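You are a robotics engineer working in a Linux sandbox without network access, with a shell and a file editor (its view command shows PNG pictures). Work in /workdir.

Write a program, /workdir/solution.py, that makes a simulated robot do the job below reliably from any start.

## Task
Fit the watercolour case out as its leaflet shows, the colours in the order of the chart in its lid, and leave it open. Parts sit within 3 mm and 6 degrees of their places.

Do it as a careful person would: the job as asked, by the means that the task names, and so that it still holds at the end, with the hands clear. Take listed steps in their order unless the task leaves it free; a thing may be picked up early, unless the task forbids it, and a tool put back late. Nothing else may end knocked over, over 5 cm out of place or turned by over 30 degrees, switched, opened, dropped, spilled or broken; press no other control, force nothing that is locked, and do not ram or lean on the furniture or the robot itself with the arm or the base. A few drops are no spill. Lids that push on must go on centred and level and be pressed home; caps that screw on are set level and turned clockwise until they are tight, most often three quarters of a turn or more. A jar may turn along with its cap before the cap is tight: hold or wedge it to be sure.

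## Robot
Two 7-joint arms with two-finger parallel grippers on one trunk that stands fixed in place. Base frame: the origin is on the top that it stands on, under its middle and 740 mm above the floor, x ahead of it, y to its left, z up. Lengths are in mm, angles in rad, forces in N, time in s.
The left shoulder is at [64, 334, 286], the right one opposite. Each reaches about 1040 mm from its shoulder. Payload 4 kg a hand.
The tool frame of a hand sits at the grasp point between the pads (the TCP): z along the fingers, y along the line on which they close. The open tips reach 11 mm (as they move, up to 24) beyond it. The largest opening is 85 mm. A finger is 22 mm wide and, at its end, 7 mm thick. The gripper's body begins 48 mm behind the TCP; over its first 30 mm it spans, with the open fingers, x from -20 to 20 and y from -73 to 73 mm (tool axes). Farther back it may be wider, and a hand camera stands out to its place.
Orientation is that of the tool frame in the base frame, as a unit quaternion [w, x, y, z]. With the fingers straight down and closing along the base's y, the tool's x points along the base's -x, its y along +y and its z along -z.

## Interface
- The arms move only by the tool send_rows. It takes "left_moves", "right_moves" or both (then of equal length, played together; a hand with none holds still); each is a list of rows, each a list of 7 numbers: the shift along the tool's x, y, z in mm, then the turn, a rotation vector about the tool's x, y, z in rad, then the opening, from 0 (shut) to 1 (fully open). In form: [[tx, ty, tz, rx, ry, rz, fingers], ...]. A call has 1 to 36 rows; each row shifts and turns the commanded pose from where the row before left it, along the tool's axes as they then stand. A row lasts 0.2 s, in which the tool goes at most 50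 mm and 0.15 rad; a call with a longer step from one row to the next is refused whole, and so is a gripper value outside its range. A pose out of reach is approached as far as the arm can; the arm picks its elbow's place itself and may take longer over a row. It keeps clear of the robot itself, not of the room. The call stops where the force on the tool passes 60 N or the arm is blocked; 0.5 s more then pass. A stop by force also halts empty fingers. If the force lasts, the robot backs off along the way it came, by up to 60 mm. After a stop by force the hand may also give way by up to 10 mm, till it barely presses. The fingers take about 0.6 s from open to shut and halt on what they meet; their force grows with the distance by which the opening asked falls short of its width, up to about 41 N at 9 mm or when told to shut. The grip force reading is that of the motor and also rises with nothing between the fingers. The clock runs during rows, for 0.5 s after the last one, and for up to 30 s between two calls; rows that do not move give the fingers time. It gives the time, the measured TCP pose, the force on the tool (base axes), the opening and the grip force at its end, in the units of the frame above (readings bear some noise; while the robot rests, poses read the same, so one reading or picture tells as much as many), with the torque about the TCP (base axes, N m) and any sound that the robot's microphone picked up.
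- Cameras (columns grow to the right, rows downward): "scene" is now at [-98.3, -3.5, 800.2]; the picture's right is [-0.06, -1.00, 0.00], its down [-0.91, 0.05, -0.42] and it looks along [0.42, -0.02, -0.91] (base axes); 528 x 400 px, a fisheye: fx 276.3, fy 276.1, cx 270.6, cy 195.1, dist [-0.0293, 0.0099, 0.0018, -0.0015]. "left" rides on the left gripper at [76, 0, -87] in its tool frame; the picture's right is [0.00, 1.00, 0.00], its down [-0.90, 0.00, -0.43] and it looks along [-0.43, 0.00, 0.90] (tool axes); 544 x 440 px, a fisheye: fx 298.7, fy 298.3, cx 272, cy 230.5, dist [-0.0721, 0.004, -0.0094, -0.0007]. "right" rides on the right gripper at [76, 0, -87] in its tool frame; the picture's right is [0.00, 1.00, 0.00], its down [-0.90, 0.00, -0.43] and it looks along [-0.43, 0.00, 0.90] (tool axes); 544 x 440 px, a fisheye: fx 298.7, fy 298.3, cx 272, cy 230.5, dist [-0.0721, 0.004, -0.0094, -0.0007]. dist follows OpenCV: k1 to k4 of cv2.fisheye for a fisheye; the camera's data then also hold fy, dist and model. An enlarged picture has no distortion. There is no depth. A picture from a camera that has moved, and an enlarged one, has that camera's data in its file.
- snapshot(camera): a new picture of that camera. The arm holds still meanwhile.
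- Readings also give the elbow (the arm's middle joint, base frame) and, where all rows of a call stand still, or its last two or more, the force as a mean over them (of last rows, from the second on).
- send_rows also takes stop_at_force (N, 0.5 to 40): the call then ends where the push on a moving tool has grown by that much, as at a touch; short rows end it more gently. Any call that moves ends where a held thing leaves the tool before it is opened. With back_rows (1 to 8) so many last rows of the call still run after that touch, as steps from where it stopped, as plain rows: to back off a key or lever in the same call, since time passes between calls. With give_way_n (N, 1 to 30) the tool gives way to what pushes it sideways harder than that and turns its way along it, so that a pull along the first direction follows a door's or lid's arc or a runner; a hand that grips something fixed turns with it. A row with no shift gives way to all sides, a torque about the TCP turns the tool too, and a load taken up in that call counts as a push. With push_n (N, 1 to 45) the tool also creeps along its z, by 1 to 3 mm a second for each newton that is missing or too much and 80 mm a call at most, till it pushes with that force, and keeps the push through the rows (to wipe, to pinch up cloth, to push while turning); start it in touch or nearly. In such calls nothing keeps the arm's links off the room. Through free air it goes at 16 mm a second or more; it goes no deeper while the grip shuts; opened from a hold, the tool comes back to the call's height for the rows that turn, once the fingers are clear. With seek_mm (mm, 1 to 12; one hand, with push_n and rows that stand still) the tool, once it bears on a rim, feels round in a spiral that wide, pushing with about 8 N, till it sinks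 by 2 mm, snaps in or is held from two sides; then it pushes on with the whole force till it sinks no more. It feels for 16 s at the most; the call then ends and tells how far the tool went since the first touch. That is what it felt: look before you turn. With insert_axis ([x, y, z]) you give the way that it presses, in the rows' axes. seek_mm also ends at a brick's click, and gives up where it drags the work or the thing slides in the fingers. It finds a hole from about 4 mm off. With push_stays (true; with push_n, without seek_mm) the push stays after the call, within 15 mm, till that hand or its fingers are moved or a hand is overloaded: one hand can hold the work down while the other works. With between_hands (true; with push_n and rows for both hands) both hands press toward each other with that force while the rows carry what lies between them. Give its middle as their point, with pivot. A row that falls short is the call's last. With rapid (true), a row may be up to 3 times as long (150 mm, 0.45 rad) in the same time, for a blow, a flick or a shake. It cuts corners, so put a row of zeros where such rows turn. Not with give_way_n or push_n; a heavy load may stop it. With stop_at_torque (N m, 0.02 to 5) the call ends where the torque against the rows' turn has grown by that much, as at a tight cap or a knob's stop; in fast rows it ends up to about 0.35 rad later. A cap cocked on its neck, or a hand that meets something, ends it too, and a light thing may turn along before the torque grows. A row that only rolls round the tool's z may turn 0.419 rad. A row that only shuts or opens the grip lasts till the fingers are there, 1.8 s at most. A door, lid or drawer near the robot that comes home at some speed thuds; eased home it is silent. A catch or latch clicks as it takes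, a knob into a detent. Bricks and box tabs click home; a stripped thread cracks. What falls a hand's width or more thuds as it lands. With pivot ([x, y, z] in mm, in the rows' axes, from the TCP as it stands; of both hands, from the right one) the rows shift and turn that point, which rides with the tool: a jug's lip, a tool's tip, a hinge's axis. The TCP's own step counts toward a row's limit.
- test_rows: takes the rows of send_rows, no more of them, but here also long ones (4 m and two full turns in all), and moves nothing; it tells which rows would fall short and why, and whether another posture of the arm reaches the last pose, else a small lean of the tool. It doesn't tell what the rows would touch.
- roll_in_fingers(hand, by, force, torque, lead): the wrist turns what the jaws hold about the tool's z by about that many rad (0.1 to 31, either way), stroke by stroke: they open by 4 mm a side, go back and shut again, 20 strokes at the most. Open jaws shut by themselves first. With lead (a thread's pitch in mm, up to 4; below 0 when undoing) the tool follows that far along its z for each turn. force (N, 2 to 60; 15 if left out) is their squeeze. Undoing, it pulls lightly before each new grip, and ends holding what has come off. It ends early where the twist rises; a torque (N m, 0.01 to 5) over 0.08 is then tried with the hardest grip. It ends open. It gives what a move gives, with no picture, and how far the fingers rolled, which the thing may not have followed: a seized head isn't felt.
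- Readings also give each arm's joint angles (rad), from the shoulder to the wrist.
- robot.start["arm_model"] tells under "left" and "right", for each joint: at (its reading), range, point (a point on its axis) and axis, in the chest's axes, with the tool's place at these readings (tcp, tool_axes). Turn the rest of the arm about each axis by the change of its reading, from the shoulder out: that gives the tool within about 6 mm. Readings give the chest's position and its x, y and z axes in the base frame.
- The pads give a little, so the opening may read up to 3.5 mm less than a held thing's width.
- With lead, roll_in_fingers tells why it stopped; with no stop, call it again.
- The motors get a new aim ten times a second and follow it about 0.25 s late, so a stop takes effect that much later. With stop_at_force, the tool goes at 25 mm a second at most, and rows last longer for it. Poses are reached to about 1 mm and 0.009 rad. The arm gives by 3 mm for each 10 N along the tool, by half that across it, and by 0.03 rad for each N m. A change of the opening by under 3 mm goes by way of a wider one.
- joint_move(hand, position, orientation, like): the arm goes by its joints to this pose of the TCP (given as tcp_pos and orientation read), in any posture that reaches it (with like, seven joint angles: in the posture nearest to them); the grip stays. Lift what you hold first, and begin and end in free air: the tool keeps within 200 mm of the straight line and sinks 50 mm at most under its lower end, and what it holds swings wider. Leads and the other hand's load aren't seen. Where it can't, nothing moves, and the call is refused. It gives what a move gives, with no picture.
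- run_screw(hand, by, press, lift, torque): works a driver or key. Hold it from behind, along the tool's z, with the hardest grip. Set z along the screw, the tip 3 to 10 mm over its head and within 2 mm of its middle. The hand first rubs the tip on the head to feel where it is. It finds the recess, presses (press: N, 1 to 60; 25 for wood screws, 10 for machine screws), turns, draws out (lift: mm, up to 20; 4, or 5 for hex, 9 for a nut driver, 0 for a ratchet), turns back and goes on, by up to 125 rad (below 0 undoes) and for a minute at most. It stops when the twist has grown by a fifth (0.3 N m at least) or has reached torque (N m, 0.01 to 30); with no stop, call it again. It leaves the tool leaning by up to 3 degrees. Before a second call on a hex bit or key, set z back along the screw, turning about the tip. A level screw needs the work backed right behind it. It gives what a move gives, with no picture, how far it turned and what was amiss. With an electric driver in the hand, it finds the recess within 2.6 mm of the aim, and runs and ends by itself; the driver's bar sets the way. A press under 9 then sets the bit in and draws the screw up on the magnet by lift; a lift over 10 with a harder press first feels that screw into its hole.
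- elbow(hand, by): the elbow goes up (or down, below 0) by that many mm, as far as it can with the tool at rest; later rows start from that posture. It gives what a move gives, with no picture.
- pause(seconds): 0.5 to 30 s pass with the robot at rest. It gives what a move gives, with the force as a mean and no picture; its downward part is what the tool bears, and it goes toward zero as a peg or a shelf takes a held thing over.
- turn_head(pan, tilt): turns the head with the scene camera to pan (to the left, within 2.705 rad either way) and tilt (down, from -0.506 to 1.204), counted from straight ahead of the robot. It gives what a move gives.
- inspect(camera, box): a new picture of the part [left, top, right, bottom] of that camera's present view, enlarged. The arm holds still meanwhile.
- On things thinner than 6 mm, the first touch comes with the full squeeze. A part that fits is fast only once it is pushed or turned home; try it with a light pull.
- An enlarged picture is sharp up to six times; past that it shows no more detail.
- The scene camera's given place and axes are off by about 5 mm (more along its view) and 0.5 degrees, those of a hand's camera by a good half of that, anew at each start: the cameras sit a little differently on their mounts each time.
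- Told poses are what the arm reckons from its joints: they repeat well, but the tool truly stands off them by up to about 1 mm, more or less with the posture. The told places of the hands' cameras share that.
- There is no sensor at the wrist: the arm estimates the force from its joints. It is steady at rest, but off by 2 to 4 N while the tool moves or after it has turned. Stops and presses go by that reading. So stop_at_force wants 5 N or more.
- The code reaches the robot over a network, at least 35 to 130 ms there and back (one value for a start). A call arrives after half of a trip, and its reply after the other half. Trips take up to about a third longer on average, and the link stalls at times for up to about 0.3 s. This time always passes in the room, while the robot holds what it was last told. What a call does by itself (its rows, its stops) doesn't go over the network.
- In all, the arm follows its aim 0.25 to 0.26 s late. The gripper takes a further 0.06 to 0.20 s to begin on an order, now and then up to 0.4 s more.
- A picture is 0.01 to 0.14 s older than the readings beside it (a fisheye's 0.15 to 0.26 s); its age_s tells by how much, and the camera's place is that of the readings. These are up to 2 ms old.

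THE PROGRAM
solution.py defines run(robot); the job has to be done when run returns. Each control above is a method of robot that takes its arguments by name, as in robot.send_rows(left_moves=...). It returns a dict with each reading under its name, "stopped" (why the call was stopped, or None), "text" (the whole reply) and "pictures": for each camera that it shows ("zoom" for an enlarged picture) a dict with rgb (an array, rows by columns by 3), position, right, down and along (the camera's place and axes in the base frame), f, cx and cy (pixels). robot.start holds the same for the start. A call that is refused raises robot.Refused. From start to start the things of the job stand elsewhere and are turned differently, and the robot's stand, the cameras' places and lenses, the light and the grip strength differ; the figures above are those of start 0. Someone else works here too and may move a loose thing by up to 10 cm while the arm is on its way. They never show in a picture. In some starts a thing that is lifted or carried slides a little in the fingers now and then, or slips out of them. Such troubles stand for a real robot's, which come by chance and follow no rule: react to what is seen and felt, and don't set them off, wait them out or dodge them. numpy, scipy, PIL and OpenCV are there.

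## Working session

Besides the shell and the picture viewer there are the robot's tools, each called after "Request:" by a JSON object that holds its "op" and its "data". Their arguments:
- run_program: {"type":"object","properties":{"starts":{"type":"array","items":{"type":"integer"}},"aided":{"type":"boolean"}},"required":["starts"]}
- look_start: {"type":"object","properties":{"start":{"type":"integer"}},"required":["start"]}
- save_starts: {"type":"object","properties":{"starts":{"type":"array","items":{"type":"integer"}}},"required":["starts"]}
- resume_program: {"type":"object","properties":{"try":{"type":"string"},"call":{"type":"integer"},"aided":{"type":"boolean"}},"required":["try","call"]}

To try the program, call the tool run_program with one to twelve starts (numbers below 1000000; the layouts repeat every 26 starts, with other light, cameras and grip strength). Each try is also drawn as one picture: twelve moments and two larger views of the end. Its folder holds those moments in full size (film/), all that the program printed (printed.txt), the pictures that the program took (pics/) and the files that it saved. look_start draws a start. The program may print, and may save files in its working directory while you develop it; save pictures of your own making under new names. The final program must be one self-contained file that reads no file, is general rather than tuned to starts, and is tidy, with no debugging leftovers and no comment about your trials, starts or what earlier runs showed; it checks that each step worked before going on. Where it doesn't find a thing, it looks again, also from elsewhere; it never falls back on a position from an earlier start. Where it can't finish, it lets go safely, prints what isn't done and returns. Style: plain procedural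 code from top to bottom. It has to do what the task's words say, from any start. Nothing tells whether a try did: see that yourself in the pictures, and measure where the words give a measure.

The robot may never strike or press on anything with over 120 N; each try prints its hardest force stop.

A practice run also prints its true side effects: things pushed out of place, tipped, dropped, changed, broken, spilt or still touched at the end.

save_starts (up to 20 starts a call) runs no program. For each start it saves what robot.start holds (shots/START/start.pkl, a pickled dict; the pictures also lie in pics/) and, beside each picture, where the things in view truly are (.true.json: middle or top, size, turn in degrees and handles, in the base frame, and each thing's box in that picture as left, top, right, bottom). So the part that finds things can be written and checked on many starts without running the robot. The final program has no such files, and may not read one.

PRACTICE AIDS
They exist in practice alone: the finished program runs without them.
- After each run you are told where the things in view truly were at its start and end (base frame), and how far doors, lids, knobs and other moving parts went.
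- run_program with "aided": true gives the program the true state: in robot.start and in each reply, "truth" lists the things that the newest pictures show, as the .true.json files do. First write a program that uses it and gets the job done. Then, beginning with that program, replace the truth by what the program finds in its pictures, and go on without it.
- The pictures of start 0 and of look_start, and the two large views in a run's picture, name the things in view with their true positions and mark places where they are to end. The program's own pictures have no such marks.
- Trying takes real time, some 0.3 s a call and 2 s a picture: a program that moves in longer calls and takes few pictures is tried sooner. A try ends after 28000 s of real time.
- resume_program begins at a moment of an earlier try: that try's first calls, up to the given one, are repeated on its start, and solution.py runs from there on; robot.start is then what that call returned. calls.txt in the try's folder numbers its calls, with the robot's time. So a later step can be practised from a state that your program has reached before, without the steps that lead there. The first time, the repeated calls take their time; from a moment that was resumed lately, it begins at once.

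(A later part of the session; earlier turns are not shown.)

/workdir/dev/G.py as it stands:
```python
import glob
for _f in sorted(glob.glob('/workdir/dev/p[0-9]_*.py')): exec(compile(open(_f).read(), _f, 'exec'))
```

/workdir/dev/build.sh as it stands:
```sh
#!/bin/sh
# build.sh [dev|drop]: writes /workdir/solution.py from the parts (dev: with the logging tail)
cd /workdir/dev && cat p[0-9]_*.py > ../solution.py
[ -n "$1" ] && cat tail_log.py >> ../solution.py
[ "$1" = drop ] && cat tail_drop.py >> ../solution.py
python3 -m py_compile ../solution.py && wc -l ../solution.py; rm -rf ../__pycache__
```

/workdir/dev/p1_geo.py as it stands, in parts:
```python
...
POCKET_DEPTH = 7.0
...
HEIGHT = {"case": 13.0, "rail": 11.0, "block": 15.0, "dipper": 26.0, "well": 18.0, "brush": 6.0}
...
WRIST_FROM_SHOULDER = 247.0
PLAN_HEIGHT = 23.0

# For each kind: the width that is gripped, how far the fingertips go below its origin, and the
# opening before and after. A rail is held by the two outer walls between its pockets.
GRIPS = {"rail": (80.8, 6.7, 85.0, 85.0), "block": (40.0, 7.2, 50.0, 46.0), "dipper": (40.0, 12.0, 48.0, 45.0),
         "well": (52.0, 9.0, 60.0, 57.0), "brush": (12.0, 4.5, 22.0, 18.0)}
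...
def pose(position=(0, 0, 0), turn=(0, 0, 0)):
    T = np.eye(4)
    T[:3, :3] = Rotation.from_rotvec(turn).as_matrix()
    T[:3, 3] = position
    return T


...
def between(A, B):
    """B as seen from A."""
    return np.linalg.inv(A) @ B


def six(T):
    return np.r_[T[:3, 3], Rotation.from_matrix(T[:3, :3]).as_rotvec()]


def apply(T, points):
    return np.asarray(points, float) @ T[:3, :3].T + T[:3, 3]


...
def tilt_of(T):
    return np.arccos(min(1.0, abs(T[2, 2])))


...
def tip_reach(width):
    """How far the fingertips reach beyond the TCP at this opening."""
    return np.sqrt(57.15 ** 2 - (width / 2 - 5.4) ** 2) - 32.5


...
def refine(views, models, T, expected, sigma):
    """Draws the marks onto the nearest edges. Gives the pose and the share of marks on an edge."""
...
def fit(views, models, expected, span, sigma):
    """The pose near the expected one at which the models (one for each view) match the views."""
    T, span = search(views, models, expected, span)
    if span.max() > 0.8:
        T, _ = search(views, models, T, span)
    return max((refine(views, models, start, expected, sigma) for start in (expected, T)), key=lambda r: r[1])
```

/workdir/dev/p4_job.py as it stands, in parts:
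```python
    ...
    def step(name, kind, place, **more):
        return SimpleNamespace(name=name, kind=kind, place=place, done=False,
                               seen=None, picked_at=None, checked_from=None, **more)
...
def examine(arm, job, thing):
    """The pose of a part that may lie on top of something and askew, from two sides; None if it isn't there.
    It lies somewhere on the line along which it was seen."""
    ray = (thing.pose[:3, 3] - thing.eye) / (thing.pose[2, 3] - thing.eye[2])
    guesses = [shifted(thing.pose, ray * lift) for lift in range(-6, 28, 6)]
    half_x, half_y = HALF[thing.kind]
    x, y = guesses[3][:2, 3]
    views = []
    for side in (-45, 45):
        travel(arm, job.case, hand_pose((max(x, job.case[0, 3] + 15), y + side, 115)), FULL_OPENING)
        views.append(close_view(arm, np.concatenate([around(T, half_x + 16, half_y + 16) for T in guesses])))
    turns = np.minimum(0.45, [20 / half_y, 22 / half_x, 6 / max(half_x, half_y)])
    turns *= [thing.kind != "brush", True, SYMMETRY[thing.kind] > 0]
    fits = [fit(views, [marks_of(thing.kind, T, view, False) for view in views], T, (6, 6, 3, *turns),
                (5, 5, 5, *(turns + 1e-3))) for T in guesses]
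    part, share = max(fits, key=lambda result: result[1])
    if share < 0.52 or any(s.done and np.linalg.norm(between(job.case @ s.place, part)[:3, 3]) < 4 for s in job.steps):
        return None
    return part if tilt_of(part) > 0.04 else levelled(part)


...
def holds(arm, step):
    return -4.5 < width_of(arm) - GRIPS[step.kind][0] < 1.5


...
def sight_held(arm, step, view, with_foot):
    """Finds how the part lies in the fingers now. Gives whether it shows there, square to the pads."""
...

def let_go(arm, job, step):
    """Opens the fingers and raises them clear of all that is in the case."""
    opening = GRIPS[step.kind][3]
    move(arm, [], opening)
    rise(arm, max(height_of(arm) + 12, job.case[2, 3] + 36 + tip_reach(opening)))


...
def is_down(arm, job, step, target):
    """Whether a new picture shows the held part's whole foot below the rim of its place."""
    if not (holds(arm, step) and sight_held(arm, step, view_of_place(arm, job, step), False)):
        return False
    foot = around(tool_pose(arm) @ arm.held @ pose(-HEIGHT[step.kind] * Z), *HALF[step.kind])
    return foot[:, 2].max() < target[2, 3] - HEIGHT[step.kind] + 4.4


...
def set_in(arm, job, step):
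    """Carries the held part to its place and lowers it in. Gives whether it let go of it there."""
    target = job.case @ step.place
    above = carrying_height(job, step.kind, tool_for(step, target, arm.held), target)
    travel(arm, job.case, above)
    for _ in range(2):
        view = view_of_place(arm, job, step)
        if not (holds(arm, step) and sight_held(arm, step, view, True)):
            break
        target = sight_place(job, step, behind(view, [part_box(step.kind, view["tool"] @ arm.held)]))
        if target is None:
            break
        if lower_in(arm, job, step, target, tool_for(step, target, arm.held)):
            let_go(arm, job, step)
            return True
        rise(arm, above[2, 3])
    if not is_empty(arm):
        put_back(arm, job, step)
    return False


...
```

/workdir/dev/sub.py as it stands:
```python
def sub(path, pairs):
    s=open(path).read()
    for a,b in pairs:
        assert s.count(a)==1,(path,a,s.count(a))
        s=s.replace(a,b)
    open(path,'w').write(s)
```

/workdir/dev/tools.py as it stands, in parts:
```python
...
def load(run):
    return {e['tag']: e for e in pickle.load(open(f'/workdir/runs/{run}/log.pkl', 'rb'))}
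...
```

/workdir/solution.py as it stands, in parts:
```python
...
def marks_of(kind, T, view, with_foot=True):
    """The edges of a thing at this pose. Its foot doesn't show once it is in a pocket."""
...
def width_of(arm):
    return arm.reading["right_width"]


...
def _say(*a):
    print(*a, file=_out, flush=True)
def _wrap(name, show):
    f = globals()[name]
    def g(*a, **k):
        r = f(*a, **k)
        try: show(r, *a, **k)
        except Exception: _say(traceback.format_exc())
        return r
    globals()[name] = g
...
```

View /tmp/m.png

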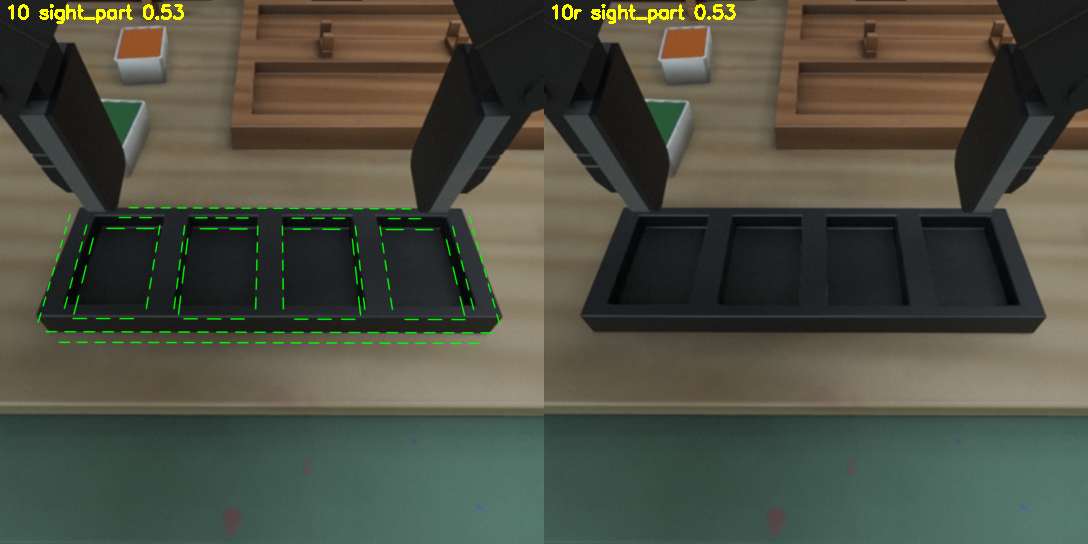

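```bash
cd /workdir/dev; cat > t_rail.py <<'E'
from tools import *
import G,glob,warnings; warnings.simplefilter('ignore')
np.set_printoptions(suppress=True,precision=1,linewidth=200)
import re
for run in sorted(glob.glob('/workdir/runs/0[23][0-48]_*')):
    if run.split('/')[-1][:3] not in ('028','030','032','033','034'): continue
    ks=[int(m[1]) for m in re.finditer(r'fit#(\d+) sight_part share 0\.[0-7]',open(run+'/trace.txt').read())]
    if not ks: continue
    L=pickle.load(open(run+'/log.pkl','rb'))
    for k in ks:
        e=L[k]; best=(None,0)
        for dx in np.arange(-8,8.1,1.0):
            for dz in (-2,0,2):
                T=e['expected']@G.pose((dx,0,dz)); r=G.refine(e['views'],e['models'],T,e['expected'],e['sigma'])
                if r[1]>best[1]: best=r
        d=G.six(G.between(e['expected'],best[0])); d[3:]*=57.3
        print(run.split('/')[-1],k,len(e['models'][0]),'marks; share',round(e['share'],2),'best',round(best[1],2),d,'expected',e['expected'][:3,3],round(G.tilt_of(e['expected'])*57.3,1))
E
python3 t_rail.py; sed -n 4,12p ../runs/034_start30808/trace.txt | cut -c1-120
```

```text
028_start32 78 76 marks; share 0.05 best 0.05 [-2.8 -0.4  0.3  0.  -0.   1.1] expected [310.1 -79.9  24. ] 0.0
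028_start33 16 232 marks; share 0.44 best 0.37 [-6.5  1.1  0.5 -0.  -0.  -0.2] expected [ 464.3 -234.4   20. ] 0.0
030_start35 19 232 marks; share 0.47 best 0.47 [ 1.  -0.6  0.3 -0.1 -0.   0.4] expected [ 466.4 -374.9   20. ] 0.0
030_start37 16 232 marks; share 0.11 best 0.12 [ 6.8 -0.9 -1.1 -0.   0.  -1.6] expected [ 465.  -373.1   20. ] 0.0
030_start41 92 128 marks; share 0.04 best 0.02 [-9.2 -0.   0.8 -0.   0.  -0. ] expected [ 230.  -160.7   27. ] 0.0
032_start7052 10 232 marks; share 0.62 best 0.51 [ 9.8  0.9 -0.2 -0.1 -0.1 -0.6] expected [ 466.4 -425.    20.4] 0.0
034_start30707 92 128 marks; share 0.03 best 0.03 [ 3.   0.2 -0.1 -0.  -0.  -0. ] expected [ 231.8 -161.2   27. ] 0.0
034_start30808 10 232 marks; share 0.53 best 0.53 [ 2.7 -0.3  0.6 -0.   0.   0.1] expected [ 467.7 -424.9   19.9] 7.8
   fit#4 examine share 0.63 d [-4.08  0.04  5.87  0.26 -7.83  0.45]
   fit#5 examine share 0.62 d [-5.18 -1.25 -0.11  0.24 -7.81  0.44]
   fit#6 examine share 0.63 d [-6.28 -2.59 -6.07  0.29 -7.77  0.46]
   fit#7 examine share 0.62 d [ -7.47  -3.93 -11.76   0.1   -7.38   0.4 ]
   fit#8 examine share 0.28 d [-9.51 -6.07 -9.89  7.17 -1.36  0.84]
   fit#9 examine share 0.20 d [-10.88  -9.35  -6.02  14.92   2.71  -1.46]
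SURVEY 0 [ 315.86 -329.08   20.9     0.03    0.  ] [[468, -425, 20], [464, -236, 20], [390, -81, 24], [312, -498, 24], [
rail by the hinge grip yaw 0 lean 0.07 off 0.0
   fit#10 sight_part share 0.53 d [ 2.71 -0.28  0.55 -0.01  0.03  0.07]
```

```bash
cd /workdir/dev; cat > t_ex2.py <<'E'
from tools import *
import G,glob,warnings; warnings.simplefilter('ignore')
from multiprocessing import Pool
np.set_printoptions(suppress=True,precision=1,linewidth=200)
def one(run):
    L=pickle.load(open(run+'/log.pkl','rb')); out=[]
    ks=[k for k,e in enumerate(L) if e['who']=='examine']
    for i in range(0,len(ks)-5,6):
        E=[L[k] for k in ks[i:i+6]]
        b=max(E,key=lambda e:e['share']); e=E[1]
        sp=np.array(e['span'],float); sp[3:5]=0
        T,s=G.fit(e['views'],e['models'],e['expected'],sp,e['sigma'])
        out.append((run.split('/')[-1],ks[i],len(e['models'][0]),round(b['share'],2),round(G.tilt_of(b['T'])*57.3,1),round(s,2),round(G.tilt_of(T)*57.3,1)))
    return out
if __name__=='__main__':
    runs=[r for r in sorted(glob.glob('/workdir/runs/03[0234]_*'))]
    with Pool(2) as P: R=sum(P.map(one,runs),[])
    print(len(R))
    for r in R:
        if r[4]>2.3 or abs(r[5]-r[3])>0.03 or r[3]<0.68: print(*r)
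E
time python3 t_ex2.py
```

```text
65
030_start41 4 168 0.66 0.4 0.66 0.4
032_start1046 4 168 0.65 0.6 0.64 0.2
032_start11056 4 168 0.74 0.4 0.77 0.2
032_start2047 74 56 0.93 15.0 0.92 15.0
033_start20101 4 168 0.65 0.5 0.64 0.5
033_start20303 4 168 0.63 0.9 0.64 1.0
033_start20404 4 168 0.67 0.5 0.67 1.1
033_start20505 4 168 0.78 0.6 0.75 0.5
034_start30606 4 168 0.74 0.3 0.7 0.5
034_start30808 4 168 0.63 7.8 0.7 0.2
034_start31111 13 168 0.75 0.1 0.44 1.0
034_start31212 4 168 0.75 0.4 0.71 0.2
real	0m8.393s
user	0m10.172s
sys	0m2.216s
```

```bash
cd /workdir/dev; cat > _e.py <<'E'
from sub import sub
sub('p1_geo.py',[('''PLAN_HEIGHT = 23.0
''','''PLAN_HEIGHT = 23.0
# How far a part's foot must be below the rim of its pocket before the fingers let go.
LEAST_DEPTH = 2.6
''')])
sub('p4_job.py',[
('''    fits = [fit(views, [marks_of(thing.kind, T, view, False) for view in views], T, (6, 6, 3, *turns),
                (5, 5, 5, *(turns + 1e-3))) for T in guesses]
''','''    searches = [(thing.pose, turns * Z)] + [(T, turns) for T in guesses]
    fits = [fit(views, [marks_of(thing.kind, T, view, False) for view in views], T, (6, 6, 3, *span),
                (5, 5, 5, *(turns + 1e-3))) for T, span in searches]
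'''),
('''def let_go(arm, job, step):''','''def has_slid_up(arm, step):
    """Whether the held part sits so high that the fingertips beside it would meet the rim of its pocket."""
    below_tips = apply(arm.held, -HEIGHT[step.kind] * Z)[2] - tip_reach(width_of(arm))
    return step.kind in ("block", "dipper", "well") and below_tips < LEAST_DEPTH


def let_go(arm, job, step):'''),
('''HEIGHT[step.kind] + 4.4''','''HEIGHT[step.kind] + POCKET_DEPTH - LEAST_DEPTH'''),
('''        if not (holds(arm, step) and sight_held(arm, step, view, True)):
''','''        if not (holds(arm, step) and sight_held(arm, step, view, True)) or has_slid_up(arm, step):
'''),
])
print('ok')
E
python3 _e.py && ./build.sh dev && cat > tail_deep.py <<'E'


# ---- experiment: the first grip of two blocks and of the well is too deep
_pick = pick
_first = set()
def pick(arm, job, step):
    usual = GRIPS[step.kind]
    deep = {"colour 2 of the chart": 13.5, "colour 7 of the chart": 13.2, "well": 16.3}.get(step.name)
    if deep and step.name not in _first:
        _first.add(step.name)
        GRIPS[step.kind] = (usual[0], deep, *usual[2:])
    try:
        return _pick(arm, job, step)
    finally:
        GRIPS[step.kind] = usual
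_wrap('has_slid_up', lambda r, arm, step: _say('   slid_up', step.name, r, round(apply(arm.held, -HEIGHT[step.kind] * Z)[2] - tip_reach(width_of(arm)), 1)))
E
cat tail_deep.py >> ../solution.py; python3 -m py_compile ../solution.py && echo built; rm -rf ../__pycache__; awk 'length>120' p*.py
```

```text
ok
1113 ../solution.py
built
```

Request:
{"op": "run_program", "data": {"starts": [30808,30909]}}

```text
start 30808: the program ran to its end; ended at 506 s after 375 calls; force stops 0; side effects: none; picture: runs/035_start30808/film.png
truly, at the start (base frame, mm): pan rail middle [466.0, -425.0, 15.0], turned 90.0 degrees; pan rail middle [466.0, -235.0, 15.0], turned 90.0 degrees; watercolour block middle [391.0, -80.0, 17.0], turned 90.0 degrees; watercolour block middle [311.0, -500.0, 17.0], turned 96.0 degrees; watercolour block middle [311.0, -160.0, 17.0], turned 85.0 degrees; watercolour block middle [391.0, -580.0, 17.0], turned 88.0 degrees; watercolour block middle [311.0, -580.0, 17.0], turned 97.0 degrees; watercolour block middle [391.0, -160.0, 17.0], turned 86.0 degrees; watercolour block middle [391.0, -500.0, 17.0], turned 86.0 degrees; watercolour block middle [311.0, -80.0, 17.0], turned 97.0 degrees; mixing well middle [231.0, -160.0, 18.0], turned 90.0 degrees; brass dipper middle [231.0, -80.0, 22.0], turned 90.0 degrees; travel brush middle [236.0, -545.0, 23.0], turned 90.0 degrees; empty paint tube middle [261.0, 98.0, 45.0], turned 90.0 degrees; painting t-shirt middle [362.0, -774.0, 38.0], its own corners (two of the hem, then the upper outer ends) [[370.0, -854.0, 6.0], [359.0, -782.0, 5.0], [460.0, -725.0, 5.0], [286.0, -829.0, 5.0]], the middle of its top edge [386.0, -686.0, 12.0], 20% lying open; brass nozzle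 middle [261.0, 158.0, 29.0], turned 90.0 degrees
truly, at the end (base frame, mm): pan rail middle [278.0, -358.0, 21.0], turned 90.0 degrees; pan rail middle [356.0, -359.0, 21.0], turned 90.0 degrees; watercolour block middle [277.0, -412.0, 27.0], turned 89.0 degrees; watercolour block middle [278.0, -377.0, 27.0], turned 90.0 degrees; watercolour block middle [278.0, -340.0, 27.0], turned 89.0 degrees; watercolour block middle [278.0, -304.0, 27.0], turned 90.0 degrees; watercolour block middle [356.0, -412.0, 27.0], turned 89.0 degrees; watercolour block middle [356.0, -377.0, 27.0], turned 89.0 degrees; watercolour block middle [357.0, -340.0, 27.0], turned 89.0 degrees; watercolour block middle [357.0, -304.0, 27.0], turned 90.0 degrees; mixing well middle [353.0, -250.0, 24.0], turned 88.0 degrees; brass dipper middle [281.0, -249.0, 28.0], turned 90.0 degrees; travel brush middle [317.0, -359.0, 32.0], turned 89.0 degrees; watercolour case lid middle [205.0, -329.0, 88.0], turned to 105.0 degrees (shut 0.0, open 105.0); watercolour case middle [317.0, -330.0, 22.0], turned 90.0 degrees; paint box board middle [351.0, -330.0, 13.0], turned 90.0 degrees
truly, parts that move: watercolour case lid turns from 0 (shut) to 105 (open) degrees: 105 at the start, 105 to 105 on the way, 105 at the end
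set_in failed colour 2 of the chart 123.5
set_in failed colour 7 of the chart 289.0
set_in failed well 411.0
The case is fitted out and stands open.

start 30909: the program ran to its end; ended at 526 s after 399 calls; force stops 0; side effects: none; picture: runs/035_start30909/film.png
truly, at the start (base frame, mm): pan rail middle [466.0, -425.0, 15.0], turned 90.0 degrees; pan rail middle [466.0, -235.0, 15.0], turned 90.0 degrees; watercolour block middle [391.0, -80.0, 17.0], turned 90.0 degrees; watercolour block middle [311.0, -500.0, 17.0], turned 96.0 degrees; watercolour block middle [311.0, -160.0, 17.0], turned 85.0 degrees; watercolour block middle [391.0, -580.0, 17.0], turned 88.0 degrees; watercolour block middle [311.0, -580.0, 17.0], turned 97.0 degrees; watercolour block middle [391.0, -160.0, 17.0], turned 86.0 degrees; watercolour block middle [391.0, -500.0, 17.0], turned 86.0 degrees; watercolour block middle [311.0, -80.0, 17.0], turned 97.0 degrees; mixing well middle [231.0, -160.0, 18.0], turned 90.0 degrees; brass dipper middle [231.0, -80.0, 22.0], turned 90.0 degrees; travel brush middle [235.0, -545.0, 23.0], turned 90.0 degrees; painting t-shirt middle [362.0, -774.0, 38.0], its own corners (two of the hem, then the upper outer ends) [[370.0, -854.0, 6.0], [358.0, -782.0, 5.0], [460.0, -725.0, 5.0], [286.0, -829.0, 5.0]], the middle of its top edge [386.0, -687.0, 12.0], 20% lying open; basket middle [371.0, -778.0, 35.0], turned 0.0 degrees; empty paint tube middle [261.0, 98.0, 45.0], turned 90.0 degrees
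truly, at the end (base frame, mm): pan rail middle [279.0, -359.0, 21.0], turned 90.0 degrees; pan rail middle [355.0, -359.0, 21.0], turned 90.0 degrees; watercolour block middle [278.0, -413.0, 27.0], turned 89.0 degrees; watercolour block middle [279.0, -376.0, 27.0], turned 89.0 degrees; watercolour block middle [279.0, -340.0, 27.0], turned 90.0 degrees; watercolour block middle [280.0, -304.0, 27.0], turned 90.0 degrees; watercolour block middle [354.0, -413.0, 27.0], turned 89.0 degrees; watercolour block middle [356.0, -377.0, 27.0], turned 90.0 degrees; watercolour block middle [356.0, -341.0, 27.0], turned 89.0 degrees; watercolour block middle [356.0, -305.0, 27.0], turned 90.0 degrees; mixing well middle [353.0, -250.0, 24.0], turned 83.0 degrees; brass dipper middle [280.0, -250.0, 28.0], turned 80.0 degrees; travel brush middle [317.0, -359.0, 32.0], turned 90.0 degrees; watercolour case lid middle [205.0, -329.0, 88.0], turned to 105.0 degrees (shut 0.0, open 105.0); watercolour case middle [317.0, -330.0, 22.0], turned 90.0 degrees; paint box board middle [351.0, -330.0, 13.0], turned 90.0 degrees
truly, parts that move: watercolour case lid turns from 0 (shut) to 105 (open) degrees: 105 at the start, 105 to 105 on the way, 105 at the end
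set_in failed colour 2 of the chart 121.6
set_in failed colour 7 of the chart 278.9
pick failed dipper 351.2
not down dipper 388.3
set_in failed well 431.6
The case is fitted out and stands open.
```

```bash
cd /workdir/dev; for s in 30808 30909; do grep -h "slid_up" ../runs/035_start$s/trace.txt | awk '{printf "%s/%s ", $(NF-1), $NF}'; echo; done; sed -n '/^dipper grip/,/^brush grip/p' ../runs/035_start30909/trace.txt | grep -E "grip yaw|sight_held|left the|  part |FEEL|down|sits " | cut -c1-150; grep -m7 examine ../runs/035_start30808/trace.txt | cut -c1-90
```

```text
False/5.4 False/4.7 False/8.2 True/2.1 False/6.4 False/9.0 False/8.1 False/7.5 False/8.3 True/2.4 False/7.8 False/8.0 False/14.3 True/1.9 False/9.4 False/2.7 
False/5.0 False/4.5 False/6.3 True/2.5 False/8.3 False/8.1 False/7.6 False/8.7 False/8.3 True/2.4 False/7.5 False/8.7 False/14.5 True/2.3 False/9.9 False/4.1 
dipper grip yaw 0 lean 0.07 off 0.0
  part None
dipper grip yaw 0 lean 0.07 off 0.0
  part [ 293.04 -116.02   35.3    -0.      0.25]
   fit#120 sight_held share 0.81 d [-0.29 -0.67 -0.25 -0.13  0.33  0.  ]
   fit#122 sight_held share 0.74 d [-2.28  0.07  0.88 -0.58 -9.42 -0.  ]
   FEEL not down [6.8 0.3 3.4 3.6]
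   fit#123 sight_held share 0.82 d [ 2.38 -0.11  2.18  0.61 10.34  0.  ]
   down [-0.3  0.1 -0.2  0.1]
  sits dipper True
well grip yaw 90 lean 0.07 off 0.0
  part [ 231.34 -159.71   27.3    90.01    0.03]
   fit#127 sight_held share 0.79 d [-0.38  0.08 -0.07  0.02  0.26  0.  ]
well grip yaw 90 lean 0.07 off 0.0
  part [ 232.   -160.21   27.21   90.01    0.04]
   fit#138 sight_held share 0.84 d [-0.58  0.49 -0.19  0.04  0.47  0.  ]
   fit#140 sight_held share 0.79 d [ 0.26  0.02  0.27 -0.1   0.04 -0.  ]
   down [0.5 0.8 0.6 0.7]
  sits well True
brush grip yaw 90 lean -0.07 off 0.0
   fit#4 examine share 0.76 d [-3.57 -1.47 -0.46  0.04  0.23  0.45]
   fit#5 examine share 0.64 d [-4.18 -0.1   6.05  0.1  -7.45  0.37]
   fit#6 examine share 0.64 d [-5.28 -1.4   0.07  0.1  -7.43  0.37]
   fit#7 examine share 0.64 d [-6.37 -2.7  -5.92  0.1  -7.42  0.37]
   fit#8 examine share 0.64 d [ -7.55  -4.08 -11.63  -0.01  -7.1    0.34]
   fit#9 examine share 0.22 d [-9.88 -4.79 -8.89  6.02 -1.68  0.57]
   fit#10 examine share 0.19 d [-11.27  -9.12  -4.96  14.92   3.35  -1.34]
```

```bash
cd /workdir/dev; ./build.sh; mkdir -p ../keep/v036; cp p*.py ../keep/v036/; cp ../solution.py ../keep/v036/; cd ..; python3 - <<'E'
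import ast,re,collections
src=open('solution.py').read(); t=ast.parse(src)
used=collections.Counter(n.id for n in ast.walk(t) if isinstance(n,ast.Name) and isinstance(n.ctx,ast.Load))
top=[n.name for n in t.body if isinstance(n,ast.FunctionDef)]+[x.id for n in t.body if isinstance(n,ast.Assign) for tg in n.targets for x in ast.walk(tg) if isinstance(x,ast.Name)]+[a.asname or a.name for n in t.body if isinstance(n,(ast.Import,ast.ImportFrom)) for a in n.names]
print('unused top-level:',[n for n in top if not used[n]])
for f in t.body:
    if isinstance(f,ast.FunctionDef):
        loads={n.id for n in ast.walk(f) if isinstance(n,ast.Name) and isinstance(n.ctx,ast.Load)}
        names={n.id for n in ast.walk(f) if isinstance(n,ast.Name) and isinstance(n.ctx,ast.Store)}|{a.arg for a in f.args.args}
        if names-loads-{'_'}: print(f.name,'unused',names-loads-{'_'})
print('file/debug words:',re.findall(r'\b(open\(|pickle|truth|imwrite|np\.load|_say|trace)',src),'| prints:',src.count('print('),'| longest line',max(map(len,src.splitlines())))
E
md5sum solution.py; tail -18 solution.py
```

```text
1063 ../solution.py
unused top-level: ['run']
file/debug words: [] | prints: 3 | longest line 119
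fa30714d6906634467b3826d1aebbcd9  solution.py
    rise(arm, 240)


def run(robot):
    arm = SimpleNamespace(robot=robot, reading=robot.start, opening=1.0, mount=NOMINAL_MOUNT, held=None)
    job = SimpleNamespace(steps=leaflet_steps(), case=None, swatches=None, balance=None, paper=None)
    try:
        clear_left_hand(robot)
        face_the_robot(arm, hand_pose((SHOULDER[0] + 270, SHOULDER[1] - 165, 240)))
        if calibrate_camera(arm):
            fit_out(arm, job)
        else:
            print("The hand's camera doesn't show the fingers plainly.")
    except robot.Refused as refusal:
        print("A call was refused:", refusal)
    withdraw(arm)
    missing = [step.name for step in job.steps if not step.done]
    print("Not done: " + ", ".join(missing) if missing else "The case is fitted out and stands open.")
```

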